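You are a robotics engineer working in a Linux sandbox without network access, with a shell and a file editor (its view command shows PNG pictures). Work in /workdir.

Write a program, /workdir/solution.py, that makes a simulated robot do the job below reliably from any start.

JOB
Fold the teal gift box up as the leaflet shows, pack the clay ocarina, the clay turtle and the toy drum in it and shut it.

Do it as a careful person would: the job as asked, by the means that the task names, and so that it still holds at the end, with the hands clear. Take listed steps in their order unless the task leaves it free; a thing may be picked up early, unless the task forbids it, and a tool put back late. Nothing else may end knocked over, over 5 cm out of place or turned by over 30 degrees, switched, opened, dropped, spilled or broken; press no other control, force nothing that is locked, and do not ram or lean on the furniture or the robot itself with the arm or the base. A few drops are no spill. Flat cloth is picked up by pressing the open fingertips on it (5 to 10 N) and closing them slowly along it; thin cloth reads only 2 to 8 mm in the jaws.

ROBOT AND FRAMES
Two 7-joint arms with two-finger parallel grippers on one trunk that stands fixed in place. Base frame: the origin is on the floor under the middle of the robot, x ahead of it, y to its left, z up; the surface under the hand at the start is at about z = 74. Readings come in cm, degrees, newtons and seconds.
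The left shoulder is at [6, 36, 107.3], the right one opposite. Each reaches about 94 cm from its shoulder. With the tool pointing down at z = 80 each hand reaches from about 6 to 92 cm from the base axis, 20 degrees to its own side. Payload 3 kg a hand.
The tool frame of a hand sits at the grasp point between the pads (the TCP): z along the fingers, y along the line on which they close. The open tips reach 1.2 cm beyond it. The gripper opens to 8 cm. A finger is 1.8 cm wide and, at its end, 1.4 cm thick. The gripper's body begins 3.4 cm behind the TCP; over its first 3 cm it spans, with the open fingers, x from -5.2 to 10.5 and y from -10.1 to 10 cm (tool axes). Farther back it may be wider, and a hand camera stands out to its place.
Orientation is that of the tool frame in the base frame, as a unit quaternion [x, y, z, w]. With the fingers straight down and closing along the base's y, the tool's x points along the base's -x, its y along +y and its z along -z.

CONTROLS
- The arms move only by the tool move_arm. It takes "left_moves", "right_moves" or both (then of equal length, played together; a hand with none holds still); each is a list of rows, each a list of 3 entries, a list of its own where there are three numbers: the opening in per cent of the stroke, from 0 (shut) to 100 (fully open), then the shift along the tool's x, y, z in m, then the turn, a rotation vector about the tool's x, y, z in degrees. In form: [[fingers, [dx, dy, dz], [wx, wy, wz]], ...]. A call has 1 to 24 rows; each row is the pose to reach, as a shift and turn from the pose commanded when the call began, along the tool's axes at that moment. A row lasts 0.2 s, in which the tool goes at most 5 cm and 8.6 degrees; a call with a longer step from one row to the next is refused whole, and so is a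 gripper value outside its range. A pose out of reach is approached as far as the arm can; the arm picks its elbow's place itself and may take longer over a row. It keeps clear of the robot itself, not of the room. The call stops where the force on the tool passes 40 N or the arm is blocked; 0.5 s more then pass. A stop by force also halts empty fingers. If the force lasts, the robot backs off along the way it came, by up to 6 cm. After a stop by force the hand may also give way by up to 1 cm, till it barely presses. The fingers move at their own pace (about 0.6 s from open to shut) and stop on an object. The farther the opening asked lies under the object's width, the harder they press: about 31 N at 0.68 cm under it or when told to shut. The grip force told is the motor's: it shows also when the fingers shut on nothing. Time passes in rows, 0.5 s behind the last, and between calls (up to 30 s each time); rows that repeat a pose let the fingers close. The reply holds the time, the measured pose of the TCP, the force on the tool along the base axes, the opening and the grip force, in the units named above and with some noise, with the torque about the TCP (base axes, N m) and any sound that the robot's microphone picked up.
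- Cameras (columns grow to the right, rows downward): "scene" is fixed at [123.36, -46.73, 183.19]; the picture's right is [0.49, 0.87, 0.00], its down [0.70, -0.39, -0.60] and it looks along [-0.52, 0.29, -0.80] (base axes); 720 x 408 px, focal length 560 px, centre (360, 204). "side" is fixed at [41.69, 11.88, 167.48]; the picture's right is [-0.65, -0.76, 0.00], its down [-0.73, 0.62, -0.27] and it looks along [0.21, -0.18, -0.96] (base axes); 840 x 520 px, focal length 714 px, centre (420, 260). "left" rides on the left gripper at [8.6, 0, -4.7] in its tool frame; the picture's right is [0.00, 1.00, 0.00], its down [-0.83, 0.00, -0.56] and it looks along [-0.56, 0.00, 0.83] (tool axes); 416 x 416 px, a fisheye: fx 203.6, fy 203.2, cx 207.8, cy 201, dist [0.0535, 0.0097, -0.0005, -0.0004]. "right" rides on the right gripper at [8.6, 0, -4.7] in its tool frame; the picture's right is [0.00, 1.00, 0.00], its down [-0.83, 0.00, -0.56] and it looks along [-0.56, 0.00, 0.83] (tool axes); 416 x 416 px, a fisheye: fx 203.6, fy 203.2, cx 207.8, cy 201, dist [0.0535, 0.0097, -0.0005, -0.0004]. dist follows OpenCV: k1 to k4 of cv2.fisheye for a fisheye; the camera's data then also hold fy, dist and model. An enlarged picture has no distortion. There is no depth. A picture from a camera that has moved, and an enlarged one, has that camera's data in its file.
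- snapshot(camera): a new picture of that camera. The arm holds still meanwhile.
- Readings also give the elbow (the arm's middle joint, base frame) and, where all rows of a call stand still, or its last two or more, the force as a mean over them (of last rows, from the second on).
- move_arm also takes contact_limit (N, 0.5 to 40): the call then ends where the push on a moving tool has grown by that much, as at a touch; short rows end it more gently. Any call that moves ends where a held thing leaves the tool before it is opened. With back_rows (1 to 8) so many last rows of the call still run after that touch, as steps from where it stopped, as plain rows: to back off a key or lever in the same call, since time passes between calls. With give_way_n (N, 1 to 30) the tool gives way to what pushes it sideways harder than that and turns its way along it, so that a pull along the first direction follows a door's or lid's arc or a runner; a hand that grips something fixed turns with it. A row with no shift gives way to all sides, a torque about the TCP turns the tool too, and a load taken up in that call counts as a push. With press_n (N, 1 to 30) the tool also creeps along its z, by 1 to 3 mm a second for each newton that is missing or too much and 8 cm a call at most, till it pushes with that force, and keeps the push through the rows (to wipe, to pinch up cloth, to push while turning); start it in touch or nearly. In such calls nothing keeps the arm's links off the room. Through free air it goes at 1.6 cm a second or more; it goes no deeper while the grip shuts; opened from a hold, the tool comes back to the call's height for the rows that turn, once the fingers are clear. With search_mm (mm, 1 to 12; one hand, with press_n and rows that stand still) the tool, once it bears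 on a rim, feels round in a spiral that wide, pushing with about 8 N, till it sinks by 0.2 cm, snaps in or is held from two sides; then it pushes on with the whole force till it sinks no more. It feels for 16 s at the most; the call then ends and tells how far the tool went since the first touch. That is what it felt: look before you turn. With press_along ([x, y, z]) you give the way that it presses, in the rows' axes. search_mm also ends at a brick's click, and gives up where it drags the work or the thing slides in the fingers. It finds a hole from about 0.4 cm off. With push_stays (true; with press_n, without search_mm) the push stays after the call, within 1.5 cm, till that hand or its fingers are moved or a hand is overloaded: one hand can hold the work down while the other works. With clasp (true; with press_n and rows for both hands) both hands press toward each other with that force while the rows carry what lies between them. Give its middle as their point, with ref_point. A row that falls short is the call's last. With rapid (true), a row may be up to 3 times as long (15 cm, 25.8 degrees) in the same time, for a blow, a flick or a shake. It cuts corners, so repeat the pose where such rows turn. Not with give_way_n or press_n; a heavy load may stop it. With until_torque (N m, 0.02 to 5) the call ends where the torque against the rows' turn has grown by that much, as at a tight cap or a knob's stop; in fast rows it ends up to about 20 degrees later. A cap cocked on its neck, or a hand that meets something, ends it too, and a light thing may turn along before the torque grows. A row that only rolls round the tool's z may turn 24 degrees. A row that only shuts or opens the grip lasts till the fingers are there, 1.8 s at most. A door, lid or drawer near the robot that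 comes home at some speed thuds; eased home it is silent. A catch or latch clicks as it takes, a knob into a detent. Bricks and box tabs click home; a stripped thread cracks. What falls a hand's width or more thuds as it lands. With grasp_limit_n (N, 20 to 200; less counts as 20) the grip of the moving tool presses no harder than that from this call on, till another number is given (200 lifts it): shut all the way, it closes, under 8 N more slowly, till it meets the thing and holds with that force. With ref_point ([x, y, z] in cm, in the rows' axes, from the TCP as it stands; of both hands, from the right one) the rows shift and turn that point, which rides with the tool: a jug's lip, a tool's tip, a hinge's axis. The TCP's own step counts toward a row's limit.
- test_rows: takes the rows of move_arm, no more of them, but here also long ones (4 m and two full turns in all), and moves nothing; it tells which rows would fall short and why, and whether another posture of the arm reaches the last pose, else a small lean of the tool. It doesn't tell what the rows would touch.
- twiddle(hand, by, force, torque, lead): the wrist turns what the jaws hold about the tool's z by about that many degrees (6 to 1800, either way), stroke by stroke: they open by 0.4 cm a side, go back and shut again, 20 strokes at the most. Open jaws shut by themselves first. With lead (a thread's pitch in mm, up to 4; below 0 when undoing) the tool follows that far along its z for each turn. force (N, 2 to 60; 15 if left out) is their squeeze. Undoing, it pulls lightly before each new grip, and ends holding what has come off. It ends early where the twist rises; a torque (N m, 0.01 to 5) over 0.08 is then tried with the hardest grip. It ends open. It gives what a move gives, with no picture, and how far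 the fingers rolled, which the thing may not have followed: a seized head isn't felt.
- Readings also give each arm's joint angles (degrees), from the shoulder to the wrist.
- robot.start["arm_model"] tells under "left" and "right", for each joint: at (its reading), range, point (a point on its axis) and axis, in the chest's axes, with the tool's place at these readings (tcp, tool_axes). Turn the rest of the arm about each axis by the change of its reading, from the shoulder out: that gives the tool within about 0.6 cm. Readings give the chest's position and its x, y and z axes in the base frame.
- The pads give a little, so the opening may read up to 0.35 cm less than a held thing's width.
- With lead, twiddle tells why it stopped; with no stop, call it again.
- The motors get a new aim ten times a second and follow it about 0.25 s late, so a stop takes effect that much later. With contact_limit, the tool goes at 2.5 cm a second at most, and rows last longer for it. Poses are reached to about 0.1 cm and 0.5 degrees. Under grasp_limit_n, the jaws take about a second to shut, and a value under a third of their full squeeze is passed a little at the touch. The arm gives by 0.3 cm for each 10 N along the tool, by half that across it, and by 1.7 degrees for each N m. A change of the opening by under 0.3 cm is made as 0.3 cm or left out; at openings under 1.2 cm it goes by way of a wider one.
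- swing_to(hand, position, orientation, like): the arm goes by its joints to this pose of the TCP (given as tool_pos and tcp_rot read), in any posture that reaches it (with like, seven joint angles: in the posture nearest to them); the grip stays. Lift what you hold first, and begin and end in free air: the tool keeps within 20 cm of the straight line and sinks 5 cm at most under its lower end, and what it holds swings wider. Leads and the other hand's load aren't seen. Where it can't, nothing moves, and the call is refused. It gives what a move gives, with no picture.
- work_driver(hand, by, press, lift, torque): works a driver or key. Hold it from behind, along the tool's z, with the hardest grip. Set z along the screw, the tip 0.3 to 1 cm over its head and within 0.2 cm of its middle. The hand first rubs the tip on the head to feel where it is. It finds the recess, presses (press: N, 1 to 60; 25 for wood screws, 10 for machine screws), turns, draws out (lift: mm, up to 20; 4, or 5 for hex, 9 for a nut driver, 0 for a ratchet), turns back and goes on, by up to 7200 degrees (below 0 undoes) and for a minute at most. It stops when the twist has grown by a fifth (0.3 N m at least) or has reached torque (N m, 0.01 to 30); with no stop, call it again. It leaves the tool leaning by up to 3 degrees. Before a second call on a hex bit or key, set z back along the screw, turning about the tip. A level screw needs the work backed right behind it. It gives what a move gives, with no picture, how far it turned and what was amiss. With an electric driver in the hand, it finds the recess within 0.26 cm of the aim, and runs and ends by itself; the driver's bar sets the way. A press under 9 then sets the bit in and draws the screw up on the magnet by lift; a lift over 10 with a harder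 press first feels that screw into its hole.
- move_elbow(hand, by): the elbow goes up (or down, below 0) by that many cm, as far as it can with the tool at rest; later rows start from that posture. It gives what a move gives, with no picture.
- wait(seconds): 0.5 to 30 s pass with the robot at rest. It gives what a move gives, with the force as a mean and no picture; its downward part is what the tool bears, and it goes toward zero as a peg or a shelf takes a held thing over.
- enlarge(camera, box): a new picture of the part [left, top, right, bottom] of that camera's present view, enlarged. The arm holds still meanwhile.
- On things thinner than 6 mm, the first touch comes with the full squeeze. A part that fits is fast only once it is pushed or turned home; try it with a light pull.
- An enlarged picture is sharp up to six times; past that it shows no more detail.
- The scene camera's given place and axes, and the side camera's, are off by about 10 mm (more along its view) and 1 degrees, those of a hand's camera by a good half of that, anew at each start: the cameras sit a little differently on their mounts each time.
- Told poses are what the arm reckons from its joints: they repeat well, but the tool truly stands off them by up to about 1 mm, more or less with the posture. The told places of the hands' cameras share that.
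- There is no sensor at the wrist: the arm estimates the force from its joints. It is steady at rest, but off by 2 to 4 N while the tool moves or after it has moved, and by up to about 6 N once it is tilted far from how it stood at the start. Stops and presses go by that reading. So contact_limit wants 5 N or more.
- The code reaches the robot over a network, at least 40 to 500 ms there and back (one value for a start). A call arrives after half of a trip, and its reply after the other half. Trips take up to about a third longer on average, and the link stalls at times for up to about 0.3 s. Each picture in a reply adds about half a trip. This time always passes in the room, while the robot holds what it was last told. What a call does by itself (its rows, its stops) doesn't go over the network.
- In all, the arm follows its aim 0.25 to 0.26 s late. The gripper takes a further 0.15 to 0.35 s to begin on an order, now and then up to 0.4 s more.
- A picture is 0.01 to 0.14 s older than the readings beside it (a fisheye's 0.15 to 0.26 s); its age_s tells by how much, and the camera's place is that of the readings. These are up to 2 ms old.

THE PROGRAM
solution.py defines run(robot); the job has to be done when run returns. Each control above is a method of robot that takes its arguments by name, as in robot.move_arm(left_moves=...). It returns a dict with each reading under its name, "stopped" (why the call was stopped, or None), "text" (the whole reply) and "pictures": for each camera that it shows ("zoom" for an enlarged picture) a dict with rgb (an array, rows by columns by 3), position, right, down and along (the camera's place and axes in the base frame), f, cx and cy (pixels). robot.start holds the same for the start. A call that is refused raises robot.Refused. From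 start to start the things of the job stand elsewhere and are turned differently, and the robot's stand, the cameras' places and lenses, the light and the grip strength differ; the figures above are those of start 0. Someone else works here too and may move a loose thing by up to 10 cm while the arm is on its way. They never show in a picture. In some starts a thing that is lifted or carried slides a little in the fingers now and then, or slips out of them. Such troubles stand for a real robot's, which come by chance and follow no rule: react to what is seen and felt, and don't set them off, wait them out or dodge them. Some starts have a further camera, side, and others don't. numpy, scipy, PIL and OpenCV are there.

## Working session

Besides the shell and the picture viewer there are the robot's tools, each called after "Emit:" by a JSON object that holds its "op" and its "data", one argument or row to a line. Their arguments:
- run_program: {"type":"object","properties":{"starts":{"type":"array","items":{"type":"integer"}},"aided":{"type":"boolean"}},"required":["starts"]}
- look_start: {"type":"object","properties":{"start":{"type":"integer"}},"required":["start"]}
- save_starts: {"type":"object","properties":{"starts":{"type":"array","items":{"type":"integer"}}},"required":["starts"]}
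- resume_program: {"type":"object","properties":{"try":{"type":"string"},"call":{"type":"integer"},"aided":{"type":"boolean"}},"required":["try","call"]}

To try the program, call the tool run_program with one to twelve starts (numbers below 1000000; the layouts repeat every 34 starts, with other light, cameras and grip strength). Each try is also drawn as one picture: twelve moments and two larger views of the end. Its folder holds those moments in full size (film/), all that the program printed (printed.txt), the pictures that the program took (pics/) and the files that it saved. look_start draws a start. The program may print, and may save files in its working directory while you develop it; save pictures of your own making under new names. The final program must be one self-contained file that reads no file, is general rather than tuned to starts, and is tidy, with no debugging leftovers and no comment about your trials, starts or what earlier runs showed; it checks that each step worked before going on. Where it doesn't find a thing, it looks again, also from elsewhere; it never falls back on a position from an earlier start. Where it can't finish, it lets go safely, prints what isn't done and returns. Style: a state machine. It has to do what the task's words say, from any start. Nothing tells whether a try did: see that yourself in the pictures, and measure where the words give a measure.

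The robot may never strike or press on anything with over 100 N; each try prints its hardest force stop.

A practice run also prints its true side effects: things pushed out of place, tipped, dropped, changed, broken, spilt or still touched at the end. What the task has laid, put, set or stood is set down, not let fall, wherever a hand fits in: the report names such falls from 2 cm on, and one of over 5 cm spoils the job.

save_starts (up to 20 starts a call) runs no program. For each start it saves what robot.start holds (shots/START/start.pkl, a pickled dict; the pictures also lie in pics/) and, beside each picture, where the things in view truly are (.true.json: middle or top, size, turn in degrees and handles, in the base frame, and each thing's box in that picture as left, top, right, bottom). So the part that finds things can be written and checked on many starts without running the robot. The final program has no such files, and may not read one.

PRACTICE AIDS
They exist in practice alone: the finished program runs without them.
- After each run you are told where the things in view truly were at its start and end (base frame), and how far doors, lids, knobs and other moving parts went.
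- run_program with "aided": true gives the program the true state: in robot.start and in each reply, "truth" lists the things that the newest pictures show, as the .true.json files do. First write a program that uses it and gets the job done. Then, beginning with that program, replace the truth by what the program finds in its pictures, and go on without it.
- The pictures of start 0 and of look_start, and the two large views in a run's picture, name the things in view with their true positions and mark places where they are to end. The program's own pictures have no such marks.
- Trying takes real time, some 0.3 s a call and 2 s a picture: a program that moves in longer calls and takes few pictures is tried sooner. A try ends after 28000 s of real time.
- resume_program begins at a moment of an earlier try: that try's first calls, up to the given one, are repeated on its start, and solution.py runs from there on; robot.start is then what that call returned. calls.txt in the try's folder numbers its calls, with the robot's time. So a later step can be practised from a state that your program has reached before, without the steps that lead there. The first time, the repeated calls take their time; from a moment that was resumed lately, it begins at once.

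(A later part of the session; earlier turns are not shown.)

```bash
cd /workdir && cat src/f_steps.py
```

```text
# ---------------------------------------------------------------- folding

def lifted(pose, by):
    return pose._replace(place=pose.place + vec(0, 0, by))


def over(pose, height):
    """That pose with the fingertips at this height over the table."""
    return lifted(pose, TABLE + height - pose.place[2] - TIP * pose.axes[2, 2])


class Crease:
    """One spot on a crease, with a panel of that length lying flat beyond it."""

    def __init__(self, box, way, at, length, beside):
        self.box, self.way, self.at, self.length, self.beside = box, way, at, length, vec(*beside)

    def point(self, out, z):
        return vec(*self.beside + (self.at + out) * unit(self.way), z)

    def on_panel(self, angle, radius):
        """How far out and up the panel's outer face is at that fold and radius."""
        return radius * unit(angle) + SKIN * vec(sind(angle), 1 - cosd(angle))

    def finger_back(self, out, z, head, tilt=0.0, lean=0.0):
        """The back of the shut fingers faces the crease; the hand tilts away from it."""
        sense = sind(self.way - head)
        return self.box.pose(self.point(out, z), head, lean, sense * tilt, aside=-sense * FINGER)

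    def finger_side(self, out, z, lean, ahead=HALF_WIDTH):
        """The side of the shut fingers faces the crease; the camera faces away from it."""
        return self.box.pose(self.point(out, z), self.way, lean, ahead=-ahead)


class Folder:
    """The hand movements that fold the box. Each takes the box as it was last seen."""

    def __init__(self, arms):
        self.arms = arms

    def hold(self, hand, pose, force):
        """Comes down on the card and keeps it pressed to the table."""
        self.arms.go(hand, lifted(pose, 0.6))
        self.arms.touch(hand, lifted(pose, -0.9))
        self.arms.press(hand, force, stay=True)
        if abs(self.arms.measured(hand).place[2] - pose.place[2]) > 0.9:
            raise Failed('the %s hand found nothing to hold down' % hand)

    def take_wall(self, hand, pose, force=30):
        if not 0.12 < self.arms.grip(hand, pose, force) < 0.7:
            raise Failed('the %s hand did not get hold of the card' % hand)

    def lift_edge(self, hand, crease, head, force, top=48):
        """Feels for a flat panel's edge, bites into it with that force and raises it: it then stays off the table."""
        def finger(out, z=0.0, tilt=0.0):
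            return crease.finger_back(out, level + z, head, tilt)

        def push():
            return (arms.force(hand) - free) @ out

        arms, edge, level = self.arms, crease.length, 0.0
        out = crease.box.axes @ vec(*unit(crease.way), 0)
        arms.go(hand, over(finger(edge + 0.9), arms.tips(hand)[2] - TABLE), finger(edge + 1.1, 1.5))
        if arms.touch(hand, finger(edge + 0.9, 0.3), step=0.25):
            raise Failed('something lies in the way of the %s hand' % hand)
        if arms.touch(hand, finger(edge + 0.9, -0.25), step=0.06):
            level = np.clip(arms.tips(hand)[2] - TABLE + 0.02, -0.08, 0.08)
        arms.go(hand, finger(edge + 0.8))
        free = arms.force(hand)
        for _ in range(6):
            arms.touch(hand, finger(edge - 1.2), step=0.15)
            felt, bite = edge + (arms.measured(hand).place - finger(edge).place) @ out, 0.28
            arms.go(hand, finger(felt - bite))
            if push() > 3.3:
                break
        else:
            raise Failed('the %s hand did not feel the edge' % hand)
        while push() < force and bite < 0.6:
            bite += 0.12
            arms.go(hand, finger(felt - bite))
        crease.at += felt - edge
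        arms.go(hand, *[finger(*crease.on_panel(a, edge - bite), np.interp(a, (10, 50), (0, 15))) for a in steps(0, top, 3)])
        arms.go(hand, finger(edge + 1, 2.15, 10), step=1)

    def push_over(self, hand, crease, finger, top, force=0):
        """Gets under a raised panel and folds it to that angle, or till it resists with that force.

        finger(out, z, angle) gives the poses.
        """
        def at(angle):
            radius = crease.length - np.interp(angle, (15, 50, 90, 130), (0.25, 0.8, 1.2, 1.0))
            return finger(*crease.on_panel(angle, radius) - (0, np.interp(angle, (15, 50, 75), (0.6, 0.4, 0))), angle)

        easy = top - 25 if force else top
        self.arms.go(hand, finger(crease.length + 1, 2.2, 15), finger(crease.length + 0.8, 0.5, 15), at(15))
        self.arms.go(hand, *map(at, steps(15, easy, 5.5)))
        if force:
            self.arms.go(hand, *map(at, steps(easy, top, 1.8)), contact_limit=force)
        self.arms.go(hand, *map(at, steps(easy, 0.45 * top, 10)))

    def drag(self, box, goal):
        """Moves the flat blank to a new stand under the fingertips, which slip by about a fifth of the way."""
        arms = self.arms
        stands = [Box(*box.stand + share * (goal - box.stand)) for share in np.linspace(-0.12, 1.12, 5)]
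        ways = {hand: [stand.pose((10.2 * SIDE[hand], 0, 0.45), outward(hand), 8, 0, 6) for stand in stands]
                for hand in HANDS}
        if max(stretch(hand, pose) for hand in HANDS for pose in ways[hand]) > REACH + 1.5:
            way = [stand.pose((0, 0, 0.45), outward('right'), 8, 0, 6) for stand in stands]
            ways = {'right': way}
            self.stand_aside('left')
        arms.move({hand: [over(way[0], 12), lifted(way[0], 0.6)] for hand, way in ways.items()})
        arms.move({hand: [lifted(way[0], -0.9)] for hand, way in ways.items()}, step=0.3, contact_limit=5)
        arms.move({hand: [arms.aim[hand]] * 5 for hand in ways}, press_n=9)
        arms.move({hand: [lifted(pose, arms.aim[hand].place[2] - pose.place[2]) for pose in way[1:]]
                   for hand, way in ways.items()}, step=0.6, turn=2, press_n=9)
        arms.move({hand: [arms.raised(hand, 3)] for hand in ways}, step=1)

    def slide(self, box, goal):
        """Moves the box to a new stand by a side wall, if one is up."""
        arms = self.arms

        def way(hand):
            slant = 90 - box.folds[hand + ' side']
            return [stand.pose((SIDE[hand] * (SIDE_AT + 3 * sind(slant)), 0, 3.1), 90, 0, -SIDE[hand] * slant)
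                    for stand in (box, *sweep(box, goal))]

        hands = [hand for hand in HANDS if box.folds[hand + ' side'] > 55]
        if not hands:
            self.drag(box, goal)
            return
        hand = min(hands, key=lambda hand: max(stretch(hand, pose) for pose in way(hand)))
        start, *rest = way(hand)
        self.stand_aside(OTHER[hand])
        arms.go(hand, over(start, 16)._replace(opening=3.5), start._replace(opening=3.5))
        self.take_wall(hand, start)
        arms.go(hand, *rest, step=0.8, turn=2)
        arms.go(hand, *[rest[-1]._replace(opening=3.0)] * 2)

    def stand_aside(self, hand):
        self.arms.go(hand, Frame(0, 0).pose((48, 36 * SIDE[hand], 35), 180 - 90 * SIDE[hand], opening=8))

    def fold_side(self, box, hand):
        """Folds a side far past upright, since it springs back, while the other hand holds the base."""
        other, crease = OTHER[hand], Crease(box, outward(hand), SIDE_AT, WALL, (0, 0))
        holding = box.pose((3.8 * SIDE[other], 0, 0.45), outward(other), 10, 0, 4)
        flat = box.folds[hand + ' side'] < 14
        ready = crease.finger_back(WALL + 2, 12, 90) if flat else crease.finger_side(WALL + 1, 12, 9)
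        self.arms.move({hand: [ready], other: [over(holding, 12)]})
        self.hold(other, holding, 24)
        if flat:
            self.lift_edge(hand, crease, 90, 8, 52)
        self.push_over(hand, crease, lambda out, z, _: crease.finger_side(out, z, 9), 162, 27)
        self.arms.go(hand, self.arms.raised(hand, 4))

    def square_sides(self, box):
        """Pushes sides that have sunk upright again, from both hands at once."""
        creases = {hand: Crease(box, outward(hand), SIDE_AT, WALL, (0, 2)) for hand in HANDS}

        def way(*points, **options):
            self.arms.move({hand: [crease.finger_side(out, z, 10) for out, z in points]
                            for hand, crease in creases.items()}, **options)

        way((6, 13), (6, 1.5))
        way((3.5, 1.5), (0.9, 3.6), step=0.5)
        way((-0.3, 3.8), step=0.15, contact_limit=10)
        way((1.5, 3.8), (2, 13), step=1.5)

    def fold_ears(self, box, hand, ends):
        """One open hand sweeps a side's ears in, its inner finger backing the wall; the other holds the far side."""
        arms, s, other = self.arms, SIDE[hand], OTHER[hand]

        def holding(slant, opening=0.0):
            return box.pose((-s * (SIDE_AT + 2.6 * sind(slant)), 0, SKIN + 2.6 * cosd(slant)), 90, 0, s * slant, opening)

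        def spanning(end, inner, outer):
            inner, outer = vec(*inner) * (s, end), vec(*outer) * (s, end)
            head = np.degrees(np.arctan2(*(outer - inner)[::-1] * end)) - 90 * s
            return box.pose((*(inner + outer) / 2, 2.6), head, 8 * cosd(outward(hand) - head),
                            8 * sind(outward(hand) - head), np.linalg.norm(outer - inner) - 1.3)

        arms.move({hand: [box.pose((14 * s, 0, 13), outward(hand), 12, 0, 6.5)], other: [over(holding(8, 5), 12)]})
        arms.go(other, holding(8, 5))
        self.take_wall(other, holding(8))
        arms.go(other, lifted(holding(20), -0.1), turn=4)
        for end in ends:
            way = [spanning(end, *fingers) for fingers in (
                ((5.9, 3), (12.2, 9.3)), ((6.65, 3), (9.3, 10.3)), ((6.65, 2.5), (7, 10.6)), ((6.65, 2), (5, 10)),
                ((6.4, 0.5), (4.4, 8.2)), ((6, -2), (4.4, 5.6)), ((6, -3.5), (5.2, 4.2)), ((6, -4.5), (6, 3.4)))]
            arms.go(hand, lifted(way[0], 6), way[0])
            arms.go(hand, *way[1:], way[-1], step=0.9, turn=4)
            arms.go(hand, *way[-2:2:-1], lifted(way[3], 6), step=1.5)
        arms.go(hand, box.pose((15 * s, 0, 14), outward(hand), 12, 0, 6.5))
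        arms.go(other, holding(8), *[holding(8, 4)] * 3, turn=4)

    def hold_lid_flat(self, box, hand):
        pose = flat_lid_holder(box, hand)
        self.arms.go(hand, over(pose, 14))
        self.hold(hand, pose, 22)

    def curl_front(self, box):
        """Stands the inner wall up, to have a handle for the front wall."""
        hand, other = roles(box)
        head, crease = outward(hand), Crease(box, 270, 12.45, INNER_EDGE - 12.45, (0, 0))

        def at(angle):
            """The finger rises with the edge: a downward drag would fold the inner wall before the wall top."""
            out, z = crease.on_panel(angle, crease.length)
            lag = np.interp(angle, (10, 25, 60, 100), (0.8, 0.6, 0.2, 0.6))
            return crease.finger_back(out, z - lag, head, np.interp(angle, (10, 45, 100), (10, 17, 15)))

        self.hold_lid_flat(box, other)
        self.arms.go(hand, crease.finger_back(crease.length + 1, 14, head))
        if box.folds['wall top'] + box.folds['inner wall'] < 14:
            self.lift_edge(hand, crease, head, 4.5, 52)
        self.arms.go(hand, *[crease.finger_back(crease.length + 0.8, z, head, 10) for z in (2.2, 0.3)], at(10))
        self.arms.go(hand, *map(at, steps(10, 100, 4)))
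        self.arms.go(hand, *map(at, steps(100, 45, 10)))

    def raise_front(self, box):
        """Grips the inner wall and carries the front wall up by it."""
        arms, (hand, other) = self.arms, roles(box)

        def pose(y, z, opening, tilt=0.0):
            return box.pose((0, y, z), outward(hand), 4, SIDE[hand] * tilt, opening)

        def carried(angle):
            tilt = np.interp(angle, (0, 30, 90), (0, 10, 15))
            y = -END_AT - WALL * cosd(angle) + np.interp(angle, (0, 20, 70, 90), (-0.33, 0, 0.18, 0))
            return pose(y + 2.25 * sind(tilt), SKIN + WALL * sind(angle) + 2.25 * cosd(tilt), 0, tilt)

        self.hold_lid_flat(box, other)
        arms.go(hand, pose(-13.9, 14, 8), pose(-13.9, 2.2, 8))
        arms.go(hand, *[pose(-12.6 - opening / 6, 2.4 - opening / 40, opening) for opening in steps(8, 1, 0.5)])
        self.take_wall(hand, carried(0))
        arms.go(hand, *map(carried, steps(0, 87, 3)))
        arms.go(hand, *[pose(-7 - opening / 2, 7.6, opening) for opening in steps(0, 8, 1)], pose(-11, 14, 8))

    def hold_ears(self, box, hand):
        """Draws both back ears in and down: that holds the tray, with its sides upright and all ears low."""
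        arms = self.arms
        y = np.mean([box.local(box.face(side + ' back ear', (12.55 * s, 10.7)))[1] for side, s in SIDE.items()])
        pose = box.pose((0, y, 5), 90, 32, 0, 8)
        arms.go(hand, over(pose, 14), over(pose, 6.7))
        arms.touch(hand, over(pose, 4.5))
        arms.press(hand, 14, [arms.raised(hand, 0, opening) for opening in np.repeat((7.3, 6.6, 5.8, 5), 4)])
        arms.press(hand, 16, stay=True)
        if arms.tips(hand)[2] < TABLE + 4.3:
            raise Failed('the %s hand slipped off the ears' % hand)

    def tuck_front(self, box):
        """Sweeps the inner wall over the ears and down into the tray, and fastens it there."""
        arms, (hand, other) = self.arms, roles(box)
        s = SIDE[hand]

        def leading(y, z, opening=4.6, tilt=0.0):
            """The back of the finger that faces the lid is there; the hand tilts toward the front."""
            return box.pose((3 * s, y, z), outward(hand), 2, -s * tilt, opening, aside=s * (opening / 2 + FINGER))

        if box.folds['wall top'] + box.folds['inner wall'] < 70:
            keys = (-14.5, 7.3), (-11, 7.6), (-9, 8), (-6, 7.9), (-3.5, 7), (-3, 5.8)
        else:
            keys = (-6, 7.2, 8, 25), (1, 7.6, 8, 25), (-2, 6.2, 4.8, 15)
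        arms.go(hand, lifted(leading(*keys[0]), 7))
        self.hold_ears(box, other)
        arms.go(hand, leading(*keys[0]))
        arms.go(hand, *[leading(*key) for key in keys[1:]], step=0.6, turn=3)
        if not arms.go(hand, leading(-2.8, 4.5, 4.2), leading(-3.1, 1.25, 4.2), step=0.3, contact_limit=28):
            self.seat_tabs(box)
        arms.go(hand, *[arms.aim[hand]._replace(opening=4.6)] * 3, leading(-3.3, 8), leading(-9, 12))
        arms.go(other, arms.raised(other, 3), step=1)

    def straddling(self, box, opening, tilt=0.0):
        hand = roles(box)[0]
        return box.pose((3 * SIDE[hand], -6.83, 1.25), outward(hand), 2, SIDE[hand] * tilt, opening)

    def seat_tabs(self, box):
        """Pinches the inner wall to the front wall, rocking it over the base, and presses its tabs home by the palm."""
        arms, hand = self.arms, roles(box)[0]
        arms.go(hand, *[self.straddling(box, opening) for opening in np.repeat((3.4, 2.6, 1.8), 3)], grasp_limit_n=40)
        for _ in range(6):
            width = arms.grip(hand, self.straddling(box, 0), 40)
            if width <= 1.1:
                break
            arms.go(hand, *[self.straddling(box, 0, tilt) for tilt in (3, 6, 6, 3, 0, -3, -3, 0, 0)], grasp_limit_n=40)
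        if 0.7 < width <= 1.1:
            lightly = self.straddling(box, width - 0.2)
            arms.go(hand, *[lightly] * 6)
            arms.touch(hand, lifted(lightly, -1), step=0.15)
            arms.press(hand, 20, [arms.aim[hand]] * 6)
            arms.press(hand, 16, [arms.raised(hand, 0, 2.0)] * 6)

    def reseat_tabs(self, box):
        hand, astride = roles(box)[0], self.straddling(box, 4.2)
        self.arms.go(hand, over(astride, 14), over(astride, 6))
        self.arms.go(hand, astride, step=0.5, contact_limit=10)
        self.seat_tabs(box)
        self.arms.go(hand, *[self.arms.raised(hand, 0, 4.2)] * 3, over(astride, 12))

    def lid_holder(self, box, hand, spot, angle, clear=0.0):
        """The pose that holds the lid at that spot (U, Y and the hand's lean) while it slopes by that angle."""
        s, (u, y, lean) = SIDE[hand], spot
        point = vec(END_AT, 0.3 + HALF_WIDTH * sind(lean)) + (y - END_AT) * unit(angle) + clear * unit(angle + 90)
        return box.pose((u * s, *point), outward(hand), lean, -s * min(angle, box.lid_slope(), 30), 4)

    def hold_lid(self, box, hand, spot):
        """Presses the lid, which may slope up, flat to the table."""
        way = [self.lid_holder(box, hand, spot, angle) for angle in steps(box.lid_slope() + 12, 5, 4)]
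        self.arms.go(hand, over(way[0], 18), *way)
        self.hold(hand, self.lid_holder(box, hand, spot, 0, 0.15), 24)

    def release_lid(self, box, hand, spot):
        top = box.lid_slope() + 8
        self.arms.go(hand, *[self.lid_holder(box, hand, spot, angle) for angle in steps(0, top, 3)],
                     self.lid_holder(box, hand, spot, top, 8))

    def hold_tray(self, box, hand):
        pose = tray_holder(box, hand)
        self.arms.go(hand, over(pose, 16))
        self.hold(hand, pose, 15)

    def bend_flap(self, box):
        """Folds the flap just past upright: it has to stay springy to hold the lid shut."""
        (other, hand), spot = roles(box), (5.2, 17, 18)
        head, crease = outward(hand), Crease(box, 90, FLAP_AT - 0.1, FLAP, (4.4 * SIDE[hand], 0))
        ready = crease.finger_back(FLAP + 1.5, 4, head, 0, 3)
        beside = ready._replace(place=ready.place + 9 * SIDE[hand] * box.axes[:, 0])
        self.arms.set_elbows(ELBOWS_OUT)
        self.hold_lid(box, other, spot)
        self.arms.go(hand, over(beside, 14), beside, ready)
        if box.folds['flap'] < 14:
            self.lift_edge(hand, crease, head, 8)
        self.push_over(hand, crease, lambda out, z, angle: crease.finger_back(
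            out, z, head, np.interp(angle, (15, 50, 100), (8, 15, 10)), np.interp(angle, (30, 90), (0, 8))), 100)
        self.arms.go(hand, ready, beside, over(beside, 14))
        self.release_lid(box, other, spot)

    def raise_back(self, box):
        """Carries the back wall upright by the flap, lets the lid sink back and folds the flap over again."""
        arms, (other, hand) = self.arms, roles(box)
        s, pinch = SIDE[hand], 1.5
        back, lid = (box.folds['back wall'], box.folds['lid']) if box.lid_slope() > 5 else (0.0, 0.0)

        def carried(angle, bend, tilt, opening=0.0):
            point = vec(END_AT, SKIN) + WALL * unit(angle) + (LID - 0.05) * unit(angle + bend) + pinch * unit(90 + tilt)
            return box.pose((3 * s, *point + opening / 8 * unit(tilt)), outward(hand), 10, -s * tilt, opening)

        first = min(back + lid, 20)
        self.hold_tray(box, other)
        arms.go(hand, over(carried(back, lid, first, 8), 20), *[carried(back, lid, first, o) for o in steps(8.5, 1, 0.5)])
        self.take_wall(hand, carried(back, lid, first))
        pinch += arms.measured(hand).place[2] - carried(back, lid, first).place[2]
        arms.go(hand, *[carried(angle, np.clip(0.3 * angle, lid, 6), np.interp(angle, (back, 50), (first, 14)))
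                        for angle in steps(back, 92, 2)])
        arms.go(hand, *[carried(angle, 0, np.interp(angle, (22, 70), (31, 14))) for angle in steps(92, 22, 3)])
        arms.go(hand, *[carried(22 + opening, 0, 31 - 1.5 * opening, opening) for opening in steps(0, 7, 1)])
        arms.go(hand, arms.raised(hand, 7))

    def fold_wing(self, box, hand):
        """Folds this hand's wing right over, so that it then stays upright."""
        crease, spot = Crease(box, outward(hand), WING_AT, WING, (0, 20.2)), (4.7, 19.6, 7)
        self.arms.set_elbows(ELBOWS_OUT)
        self.hold_lid(box, OTHER[hand], spot)
        self.arms.go(hand, crease.finger_side(WING + 4.5, 14, 9), crease.finger_side(WING + 2.5, 4, 9))
        if box.folds[hand + ' wing'] < 14:
            self.arms.go(hand, crease.finger_back(WING + 2.2, 4, 90))
            self.lift_edge(hand, crease, 90, 8)
        self.push_over(hand, crease, lambda out, z, _: crease.finger_side(out, z, 9), 175)
        self.arms.go(hand, self.arms.raised(hand, 4), box.pose((18 * SIDE[hand], 14, 16), outward(hand)))
        self.release_lid(box, OTHER[hand], spot)

    def shut(self, box):
        """Swings the lid over by its flap, bends the flap in against a backstop and pushes the lid home."""
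        arms, (other, hand) = self.arms, roles(box)
        s = SIDE[hand]

        def on_lid(back, lid, inset):
            return vec(END_AT, SKIN) + WALL * unit(back) + (LID - inset) * unit(back + lid) + SKIN * unit(back + lid - 90)

        def on_flap(back, lid, flap, out):
            return (on_lid(back, lid, 0) - SKIN * unit(back + lid - 90)
                    + out * unit(back + lid + flap) + SKIN * unit(back + lid + flap - 90))

        def pose(point, tilt, opening, aside):
            return box.pose((3 * s, *point), outward(hand), 8, s * tilt, opening, aside=s * aside)

        def pushing(back, lid, flap, tilt, opening):
            pad = back + lid + flap > 180 - tilt
            return pose(on_flap(back, lid, flap, 3.4 - FINGER * pad), tilt, opening, -opening / 2 - FINGER * (not pad))

        def tucking(back, lid, flap, inset, hover):
            point = on_flap(back, lid, flap, 2.2)
            span = point - on_lid(back, lid, inset) - hover * unit(back + lid - 90)
            return pose(point, np.degrees(np.arctan2(span[1], -span[0])), np.linalg.norm(span), -np.linalg.norm(span) / 2)

        def closing(back, lid, tilt, opening):
            return pose(on_lid(back, lid, 2.6), tilt, opening, opening / 2)

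        def through(shape, *keys, **options):
            way = []
            for a, b in zip(vec(*keys), vec(*keys[1:])):
                count = int(max(abs(sum(b[:2] - a[:2])) / 2.5, abs(b[2] - a[2]) / 5)) + 1
                way += [shape(*a + (b - a) * share) for share in steps(0, 1, 1 / count)]
            return arms.go(hand, *way, **options)

        def backstop(y, z, u=0.0, lean=33):
            return box.pose((s * u, y, z), 90, lean, 0, 8)

        back, lid, flap = box.folds['back wall'], box.folds['lid'], np.clip(box.folds['flap'], 38, 56)
        first, last = (back, lid, flap, 10, 2), (89, 54, 57, -16, 3.6)
        if back + lid < 110:
            self.hold_tray(box, other)
            behind = pushing(*first)._replace(place=pushing(*first).place + 1.5 * box.axes[:, 1])
            arms.go(hand, lifted(behind, 8), behind, pushing(*first))
            keys = [(back + 6, lid + 5, flap + 8, 12, 2), (48, 16, 60, 15, 3), (70, 22, 62, 15, 3.6)]
            through(pushing, first, keys[0], *[key for key in keys[1:] if sum(key[:2]) > back + lid + 18],
                    (88, 30, 61, 10, 3.6))
            arms.go(other, arms.raised(other, 1), box.pose((-18.7 * s, -6, 9), 270, 20, 0, 8))
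            through(pushing, (88, 30, 61, 10, 3.6), last)
        else:
            arms.go(hand, lifted(pushing(*last), 12))
            arms.go(hand, pushing(*last), step=0.6)
        arms.go(other, box.pose((-26 * s, 2, 14), outward(other), opening=8), backstop(14, 12, -22, 10),
                backstop(12.5, 6), backstop(10, 4))
        arms.go(other, backstop(8.05, 4), step=0.4)
        through(tucking, (89, 54, 57, 0.8, 0.8), (89, 56, 70, 1.2, 0.7), (89, 58, 85, 1.8, 0.4), (89, 60, 107, 2.4, 0.2),
                (89, 68, 107, 2.6, 0))
        jammed = through(tucking, (89, 68, 107, 2.6, 0), (89, 77, 107, 2.6, 0), contact_limit=14)
        if not jammed:
            through(closing, (89, 77, -35, 3.1), (89, 78, -12, 4), (89, 80, 5, 4.6))
        arms.go(other, backstop(11, 4.2), backstop(14, 14, -20, 10))
        if jammed:
            raise Failed('the flap caught on the front wall')
        through(closing, (89, 80, 5, 4.6), (88.5, 86, 5, 4.6), (88.5, 92.5, 4, 4.6), step=0.2)
        arms.go(hand, arms.raised(hand, 1.5), step=0.4)
```

```bash
cd /workdir && cat src/g_job.py
```

```text
# ---------------------------------------------------------------- the job

WIDE, CLOSE = [53, 46, 363, 356], [128, 116, 288, 276]      # parts of a hand camera's picture
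SIDES = ['left side', 'right side']
EARS = [hand + end for hand in HANDS for end in (' back ear', ' front ear')]
FRONT = ['front wall', 'wall top', 'inner wall']
TRAY = dict.fromkeys(SIDES + EARS + FRONT, 90)
TOP = ['back wall', 'lid', 'flap', 'left wing', 'right wing']
OVERVIEWS = [{'left': ((62, 15, 30), 180, -34), 'right': ((59, -15, 30), 180, -34)},
             {'left': ((64, 8, 29), 0, 0), 'right': ((67, -24, 29), 0, 0)},
             {'left': ((70, 12, 30), 90, -10), 'right': ((70, -18, 30), 270, 10)}]


class Job:
    """The state machine. Each state acts, looks at the result and names the state that follows."""

    def __init__(self, robot):
        self.robot = robot
        self.arms = Arms(robot)
        self.folder = Folder(self.arms)
        self.mounts = {hand: np.zeros(6) for hand in HANDS}
        self.box = self.desk = None
        self.toys = {}
        self.loose = []         # creases that may have moved since the last look
        self.expected = {}      # where the step under way should leave them

    # -- looking

    def view(self, hand, part=WIDE):
        picture = self.robot.enlarge(camera=hand, box=part)['pictures']['zoom']
        view = View(hand, picture, self.arms.measured(hand).axes)
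        view.mount(self.mounts[hand])
        return view

    def rise(self):
        """Takes both hands up and a little apart, clear of the box."""
        arms = self.arms
        low = TABLE + 16 - min(arms.tips(hand)[2] for hand in HANDS)
        if low > 1:
            heights = {hand: np.clip(TABLE + 30 - arms.tips(hand)[2], 0, low) for hand in HANDS}
            arms.move({hand: [arms.shifted(hand, height * vec(0, 0.25 * SIDE[hand], 1))] for hand, height in heights.items()})

    def views_from(self, poses):
        self.rise()
        self.arms.move({hand: [pose] * 3 for hand, pose in poses.items()})
        self.arms.set_elbows(ELBOWS_UP)
        return [self.view(hand) for hand in HANDS]

    def overview(self, index):
        return self.views_from({hand: Frame(0, 0).pose(*spot, opening=8) for hand, spot in OVERVIEWS[index].items()})

    def views_of_box(self):
        span = self.box.local(self.box.refolded(self.expected).edges())[:, 1]
        return self.views_from({hand: self.box.pose((15 * SIDE[hand], (span.min() + span.max()) / 2, 28),
                                                    outward(hand), opening=8) for hand in HANDS})

    def match(self, views):
        """The box that explains these views best, starting from what was last seen and what was expected."""
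        guesses = [self.box.refolded(self.expected), self.box][:2 if self.expected else 1]
        best = min((fit_box(views, guess, self.loose) for guess in guesses), key=lambda box: misfit(views, box))
        if misfit(views, best) > 0.06:
            found = [fit_box(views, box, self.loose) for guess in guesses for box in search_box(views, guess.folds)]
            best = min([best, *found], key=lambda box: misfit(views, box))
        return best

    def look(self):
        """Finds the box and the toys anew. A box that has moved far is looked at again from its new place."""
        for attempt in range(4):
            views = self.views_of_box() if attempt != 2 else self.overview(0)
            found = self.match(views)
            good = misfit(views, found) < 0.2
            moved = np.linalg.norm((found.origin - self.box.origin))
            if good:
                self.box, self.expected = found, {}
                self.see_toys(views)
                if moved < 5 and attempt != 2:
                    return
        raise Failed('the box is not to be made out')

    def see_toys(self, views):
        """Notes where the toys are; one that these views don't show keeps its place."""
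        seen = {name: find_toy(views, kind, self.desk, self.box) for name, kind in KINDS.items()}
        self.toys.update({name: toy for name, toy in seen.items() if toy})
        return [name for name, toy in seen.items() if toy]

    def folded(self, names, least):
        return all(self.box.folds[name] > least for name in names)

    # -- states

    def survey(self):
        """Finds the flat blank, and by it the true mounts of the cameras; then the table and the toys."""
        views = self.overview(0)
        found = search_box(views, {})
        if not found:
            found = search_box(self.overview(2), {})
        if not found:
            raise Failed('the blank is not in sight')
        self.box = min(found, key=lambda box: misfit(views, box))
        views += self.views_of_box() + self.overview(1)
        box, mounts = calibrate(views, self.box)
        if max(np.median(np.abs(view.gaps(box, view.skyline(box)))) for view in views) > 0.8:
            raise Failed('the views of the blank disagree')
        self.box, self.mounts, self.desk = box, mounts, Desk(views, box)
        self.see_toys(views)
        return 'place'

    def site(self, phase, *later, always=False):
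        """Slides the box if the phase can't well be done where it stands. Tells whether it did."""
        siting = Siting(self.box, self.desk, {name: toy for name, toy in self.toys.items() if name in self.unpacked()})
        trouble = siting.trouble(self.box.stand, phase) + lack(6, abs(self.box.stand[2] - siting.yaw))
        if trouble < 1.2 and not always:
            return False
        goal = siting.best(phase, later)
        if np.abs(goal - self.box.stand).max() < 1.5 or not always and siting.trouble(goal, phase) > trouble - 0.8:
            return False
        self.folder.slide(self.box, goal)
        self.box = Box(*goal, self.box.folds)
        self.look()
        return True

    def place(self):
        return 'place' if self.site('tray', 'lid', 'shut', always=True) and self.site('tray', 'lid', 'shut') else 'sides'

    def sides(self):
        self.loose = SIDES
        hands = [hand for hand in ('right', 'left') if not self.folded([hand + ' side'], 73)]
        if not hands:
            return 'ears'
        if not self.site('tray', 'lid', 'shut'):
            self.expected = {hands[0] + ' side': 82}
            self.folder.fold_side(self.box, hands[0])
            self.look()
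        return 'sides'

    def ears(self):
        self.loose = SIDES + EARS
        if not self.folded(SIDES, 62):
            self.expected = dict.fromkeys(SIDES, 76)
            self.folder.square_sides(self.box)
            self.look()
            return 'ears'
        for hand in ('right', 'left'):
            ends = {end: hand + name for end, name in ((1, ' back ear'), (-1, ' front ear'))
                    if not self.folded([hand + name], 62)}
            if ends:
                if not self.site('tray', 'lid', 'shut'):
                    self.expected = dict.fromkeys(ends.values(), 84)
                    self.folder.fold_ears(self.box, hand, ends)
                    self.look()
                return 'ears'
        return 'front wall'

    def front_wall(self):
        self.loose = SIDES + FRONT
        folds = self.box.folds
        if folds['front wall'] > 22:
            return 'inner wall'
        if self.site('tray', 'lid', 'shut'):
            return 'front wall'
        if folds['wall top'] + folds['inner wall'] < 30:
            self.expected = {'wall top': 32, 'inner wall': 13}
            self.folder.curl_front(self.box)
        else:
            self.expected = {'front wall': 40}
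            self.folder.raise_front(self.box)
        self.look()
        return 'front wall'

    def inner_wall(self):
        self.loose = SIDES + FRONT
        if self.folded(['front wall'], 80):
            return 'tabs'
        if not self.site('tray', 'lid', 'shut'):
            self.expected, self.arms.clicks = TRAY, 0
            self.folder.tuck_front(self.box)
            self.look()
        return 'inner wall'

    def tabs(self):
        """The wall may stand wedged though its tabs are not in their slots: only their click tells."""
        if not self.folded(['front wall'], 80):
            return 'inner wall'
        if self.arms.clicks:
            self.box = self.box.refolded(TRAY)
            return 'back wall'
        self.expected = {'front wall': 52, 'wall top': 54, 'inner wall': 55}
        self.folder.reseat_tabs(self.box)
        self.look()
        return 'tabs'

    def back_wall(self):
        self.loose = TOP
        if self.box.lid_slope() > 14 and self.folded(['flap'], 36):
            return 'wings'
        if self.site('lid', 'shut'):
            return 'back wall'
        if not self.folded(['flap'], 22):
            self.expected = {'flap': 50}
            self.folder.bend_flap(self.box)
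        else:
            self.expected = {'back wall': 23, 'lid': 8, 'flap': 46}
            self.folder.raise_back(self.box)
        self.look()
        return 'back wall'

    def wings(self):
        hands = [hand for hand in HANDS if not self.folded([hand + ' wing'], 86)]
        if not hands:
            return 'pack'
        if not self.site('lid', 'shut'):
            self.expected = {hands[0] + ' wing': 93}
            self.folder.fold_wing(self.box, hands[0])
            self.look()
        return 'wings'

    def unpacked(self):
        return [name for name in KINDS if name not in self.toys or not stowed(name, self.toys[name], self.box, 0.4)]

    def pack(self):
        if not self.unpacked():
            return 'shut'
        name = self.unpacked()[0]
        if name not in self.toys:
            if not any(name in self.see_toys(self.overview(index)) for index in range(len(OVERVIEWS))):
                raise Failed('the %s is not in sight' % name)
        else:
            self.lay_in(name, *self.pick_up(name))
            self.look()
        return 'pack'

    def surroundings(self, name):
        others = {other: toy for other, toy in self.toys.items() if other != name}
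        return others, np.vstack([self.desk.obstacles, self.box.edges(), toy_points(others)])

    def pick_up(self, name):
        """Goes to the toy, takes a last close look at it and grips it. Gives the hand and where it is to go."""
        arms = self.arms
        others, points = self.surroundings(name)
        slots = {hand: slot(name, hand, self.box, others, points) for hand in HANDS}
        ways = grasps(name, self.toys[name], points)
        hand = min(ways, key=lambda hand: ways[hand][0] + slots[hand][0])
        pose = ways[hand][1]
        self.folder.stand_aside(OTHER[hand])
        above = pose._replace(place=pose.place - 9 * pose.axes[:, 2])
        arms.go(hand, over(above, 20), above, above, above)
        planned = self.toys.pop(name)
        toy = find_toy([self.view(hand, CLOSE)], KINDS[name], self.desk, self.box)
        if toy:
            self.toys[name] = toy
        if not toy or np.linalg.norm(toy.place - planned.place) > 1.5:
            raise Failed('the %s is not where it was seen' % name)
        pose = pose._replace(place=pose.place + toy.place - planned.place)
        arms.go(hand, pose._replace(place=pose.place - 2.8 * pose.axes[:, 2]), step=2.5)
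        if arms.touch(hand, pose, step=0.5) and arms.aim[hand].place[2] > pose.place[2] + 0.7:
            raise Failed('the fingers met something beside the %s' % name)
        if arms.grip(hand, arms.aim[hand], 22) < 2.5:
            raise Failed('the %s was missed' % name)
        return hand, slots[hand][1]

    def lay_in(self, name, hand, goal):
        arms, width = self.arms, self.arms.opening(hand)
        _, points = self.surroundings(name)
        start, goal = arms.aim[hand], goal._replace(opening=0.0)
        for height in np.arange(7.5, 18, 1.5):
            way = [over(start, height), over(goal, height)]
            if all(clearance(pose._replace(opening=width), points, KINDS[name].radius) > 1
                   for pose in arms.between(hand, *way)):
                break
        del self.toys[name]
        for poses, step in ((way, 2.5), ([lifted(goal, 1.5)], 1.5)):
            arms.go(hand, *poses, step=step, turn=7)
            if not arms.holds_toy(hand):
                raise Failed('the %s has slipped out' % name)
        arms.touch(hand, lifted(goal, -0.6), step=0.25)
        arms.go(hand, *[arms.aim[hand]._replace(opening=min(8.0, arms.opening(hand) + 0.9))] * 4)
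        arms.go(hand, arms.raised(hand, 6), step=1.5)

    def shut(self):
        if self.site('shut'):
            return 'shut'
        self.expected = {'back wall': 89, 'lid': 91, 'flap': 90}
        self.folder.shut(self.box)
        self.look()
        return 'done' if self.box.lid_slope() > 174 else 'shut'

    # -- running

    def let_go(self):
        """After a mishap: sets down what is carried, frees the hands that grip and then lifts both clear."""
        arms = self.arms

        def free(hand):
            if arms.holds_toy(hand):
                arms.touch(hand, over(arms.aim[hand], GRASP_LEVEL), step=0.5)
            if arms.grips(hand):
                arms.go(hand, *[arms.raised(hand, 0, min(8.0, arms.opening(hand) + 1))] * 3)
            arms.go(hand, arms.raised(hand, 3), step=1)

        for action in (*[partial(free, hand) for hand in sorted(HANDS, key=arms.grips, reverse=True)],
                       self.rise, arms.unwind):
            try:
                action()
            except (Failed, self.robot.Refused) as error:
                print('While letting go:', error)

    def run(self, state='survey'):
        visits = Counter()
        while state != 'done':
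            visits[state] += 1
            if visits[state] > VISITS[state]:
                self.let_go()
                print('Not done:', ', '.join(list(VISITS)[list(VISITS).index(state):]))
                return
            try:
                if self.arms.upset and self.desk:
                    self.look()
                self.arms.upset = False
                state = getattr(self, state.replace(' ', '_'))()
            except (Failed, self.robot.Refused) as error:
                print('Trouble with %s: %s' % (state, error))
                self.let_go()
                self.arms.upset = True
        print('The box is folded, packed and shut.')


VISITS = {'survey': 4, 'place': 4, 'sides': 9, 'ears': 8, 'front wall': 8, 'inner wall': 8, 'tabs': 6, 'back wall': 9,
          'wings': 7, 'pack': 14, 'shut': 5}


def run(robot):
    Job(robot).run()
```

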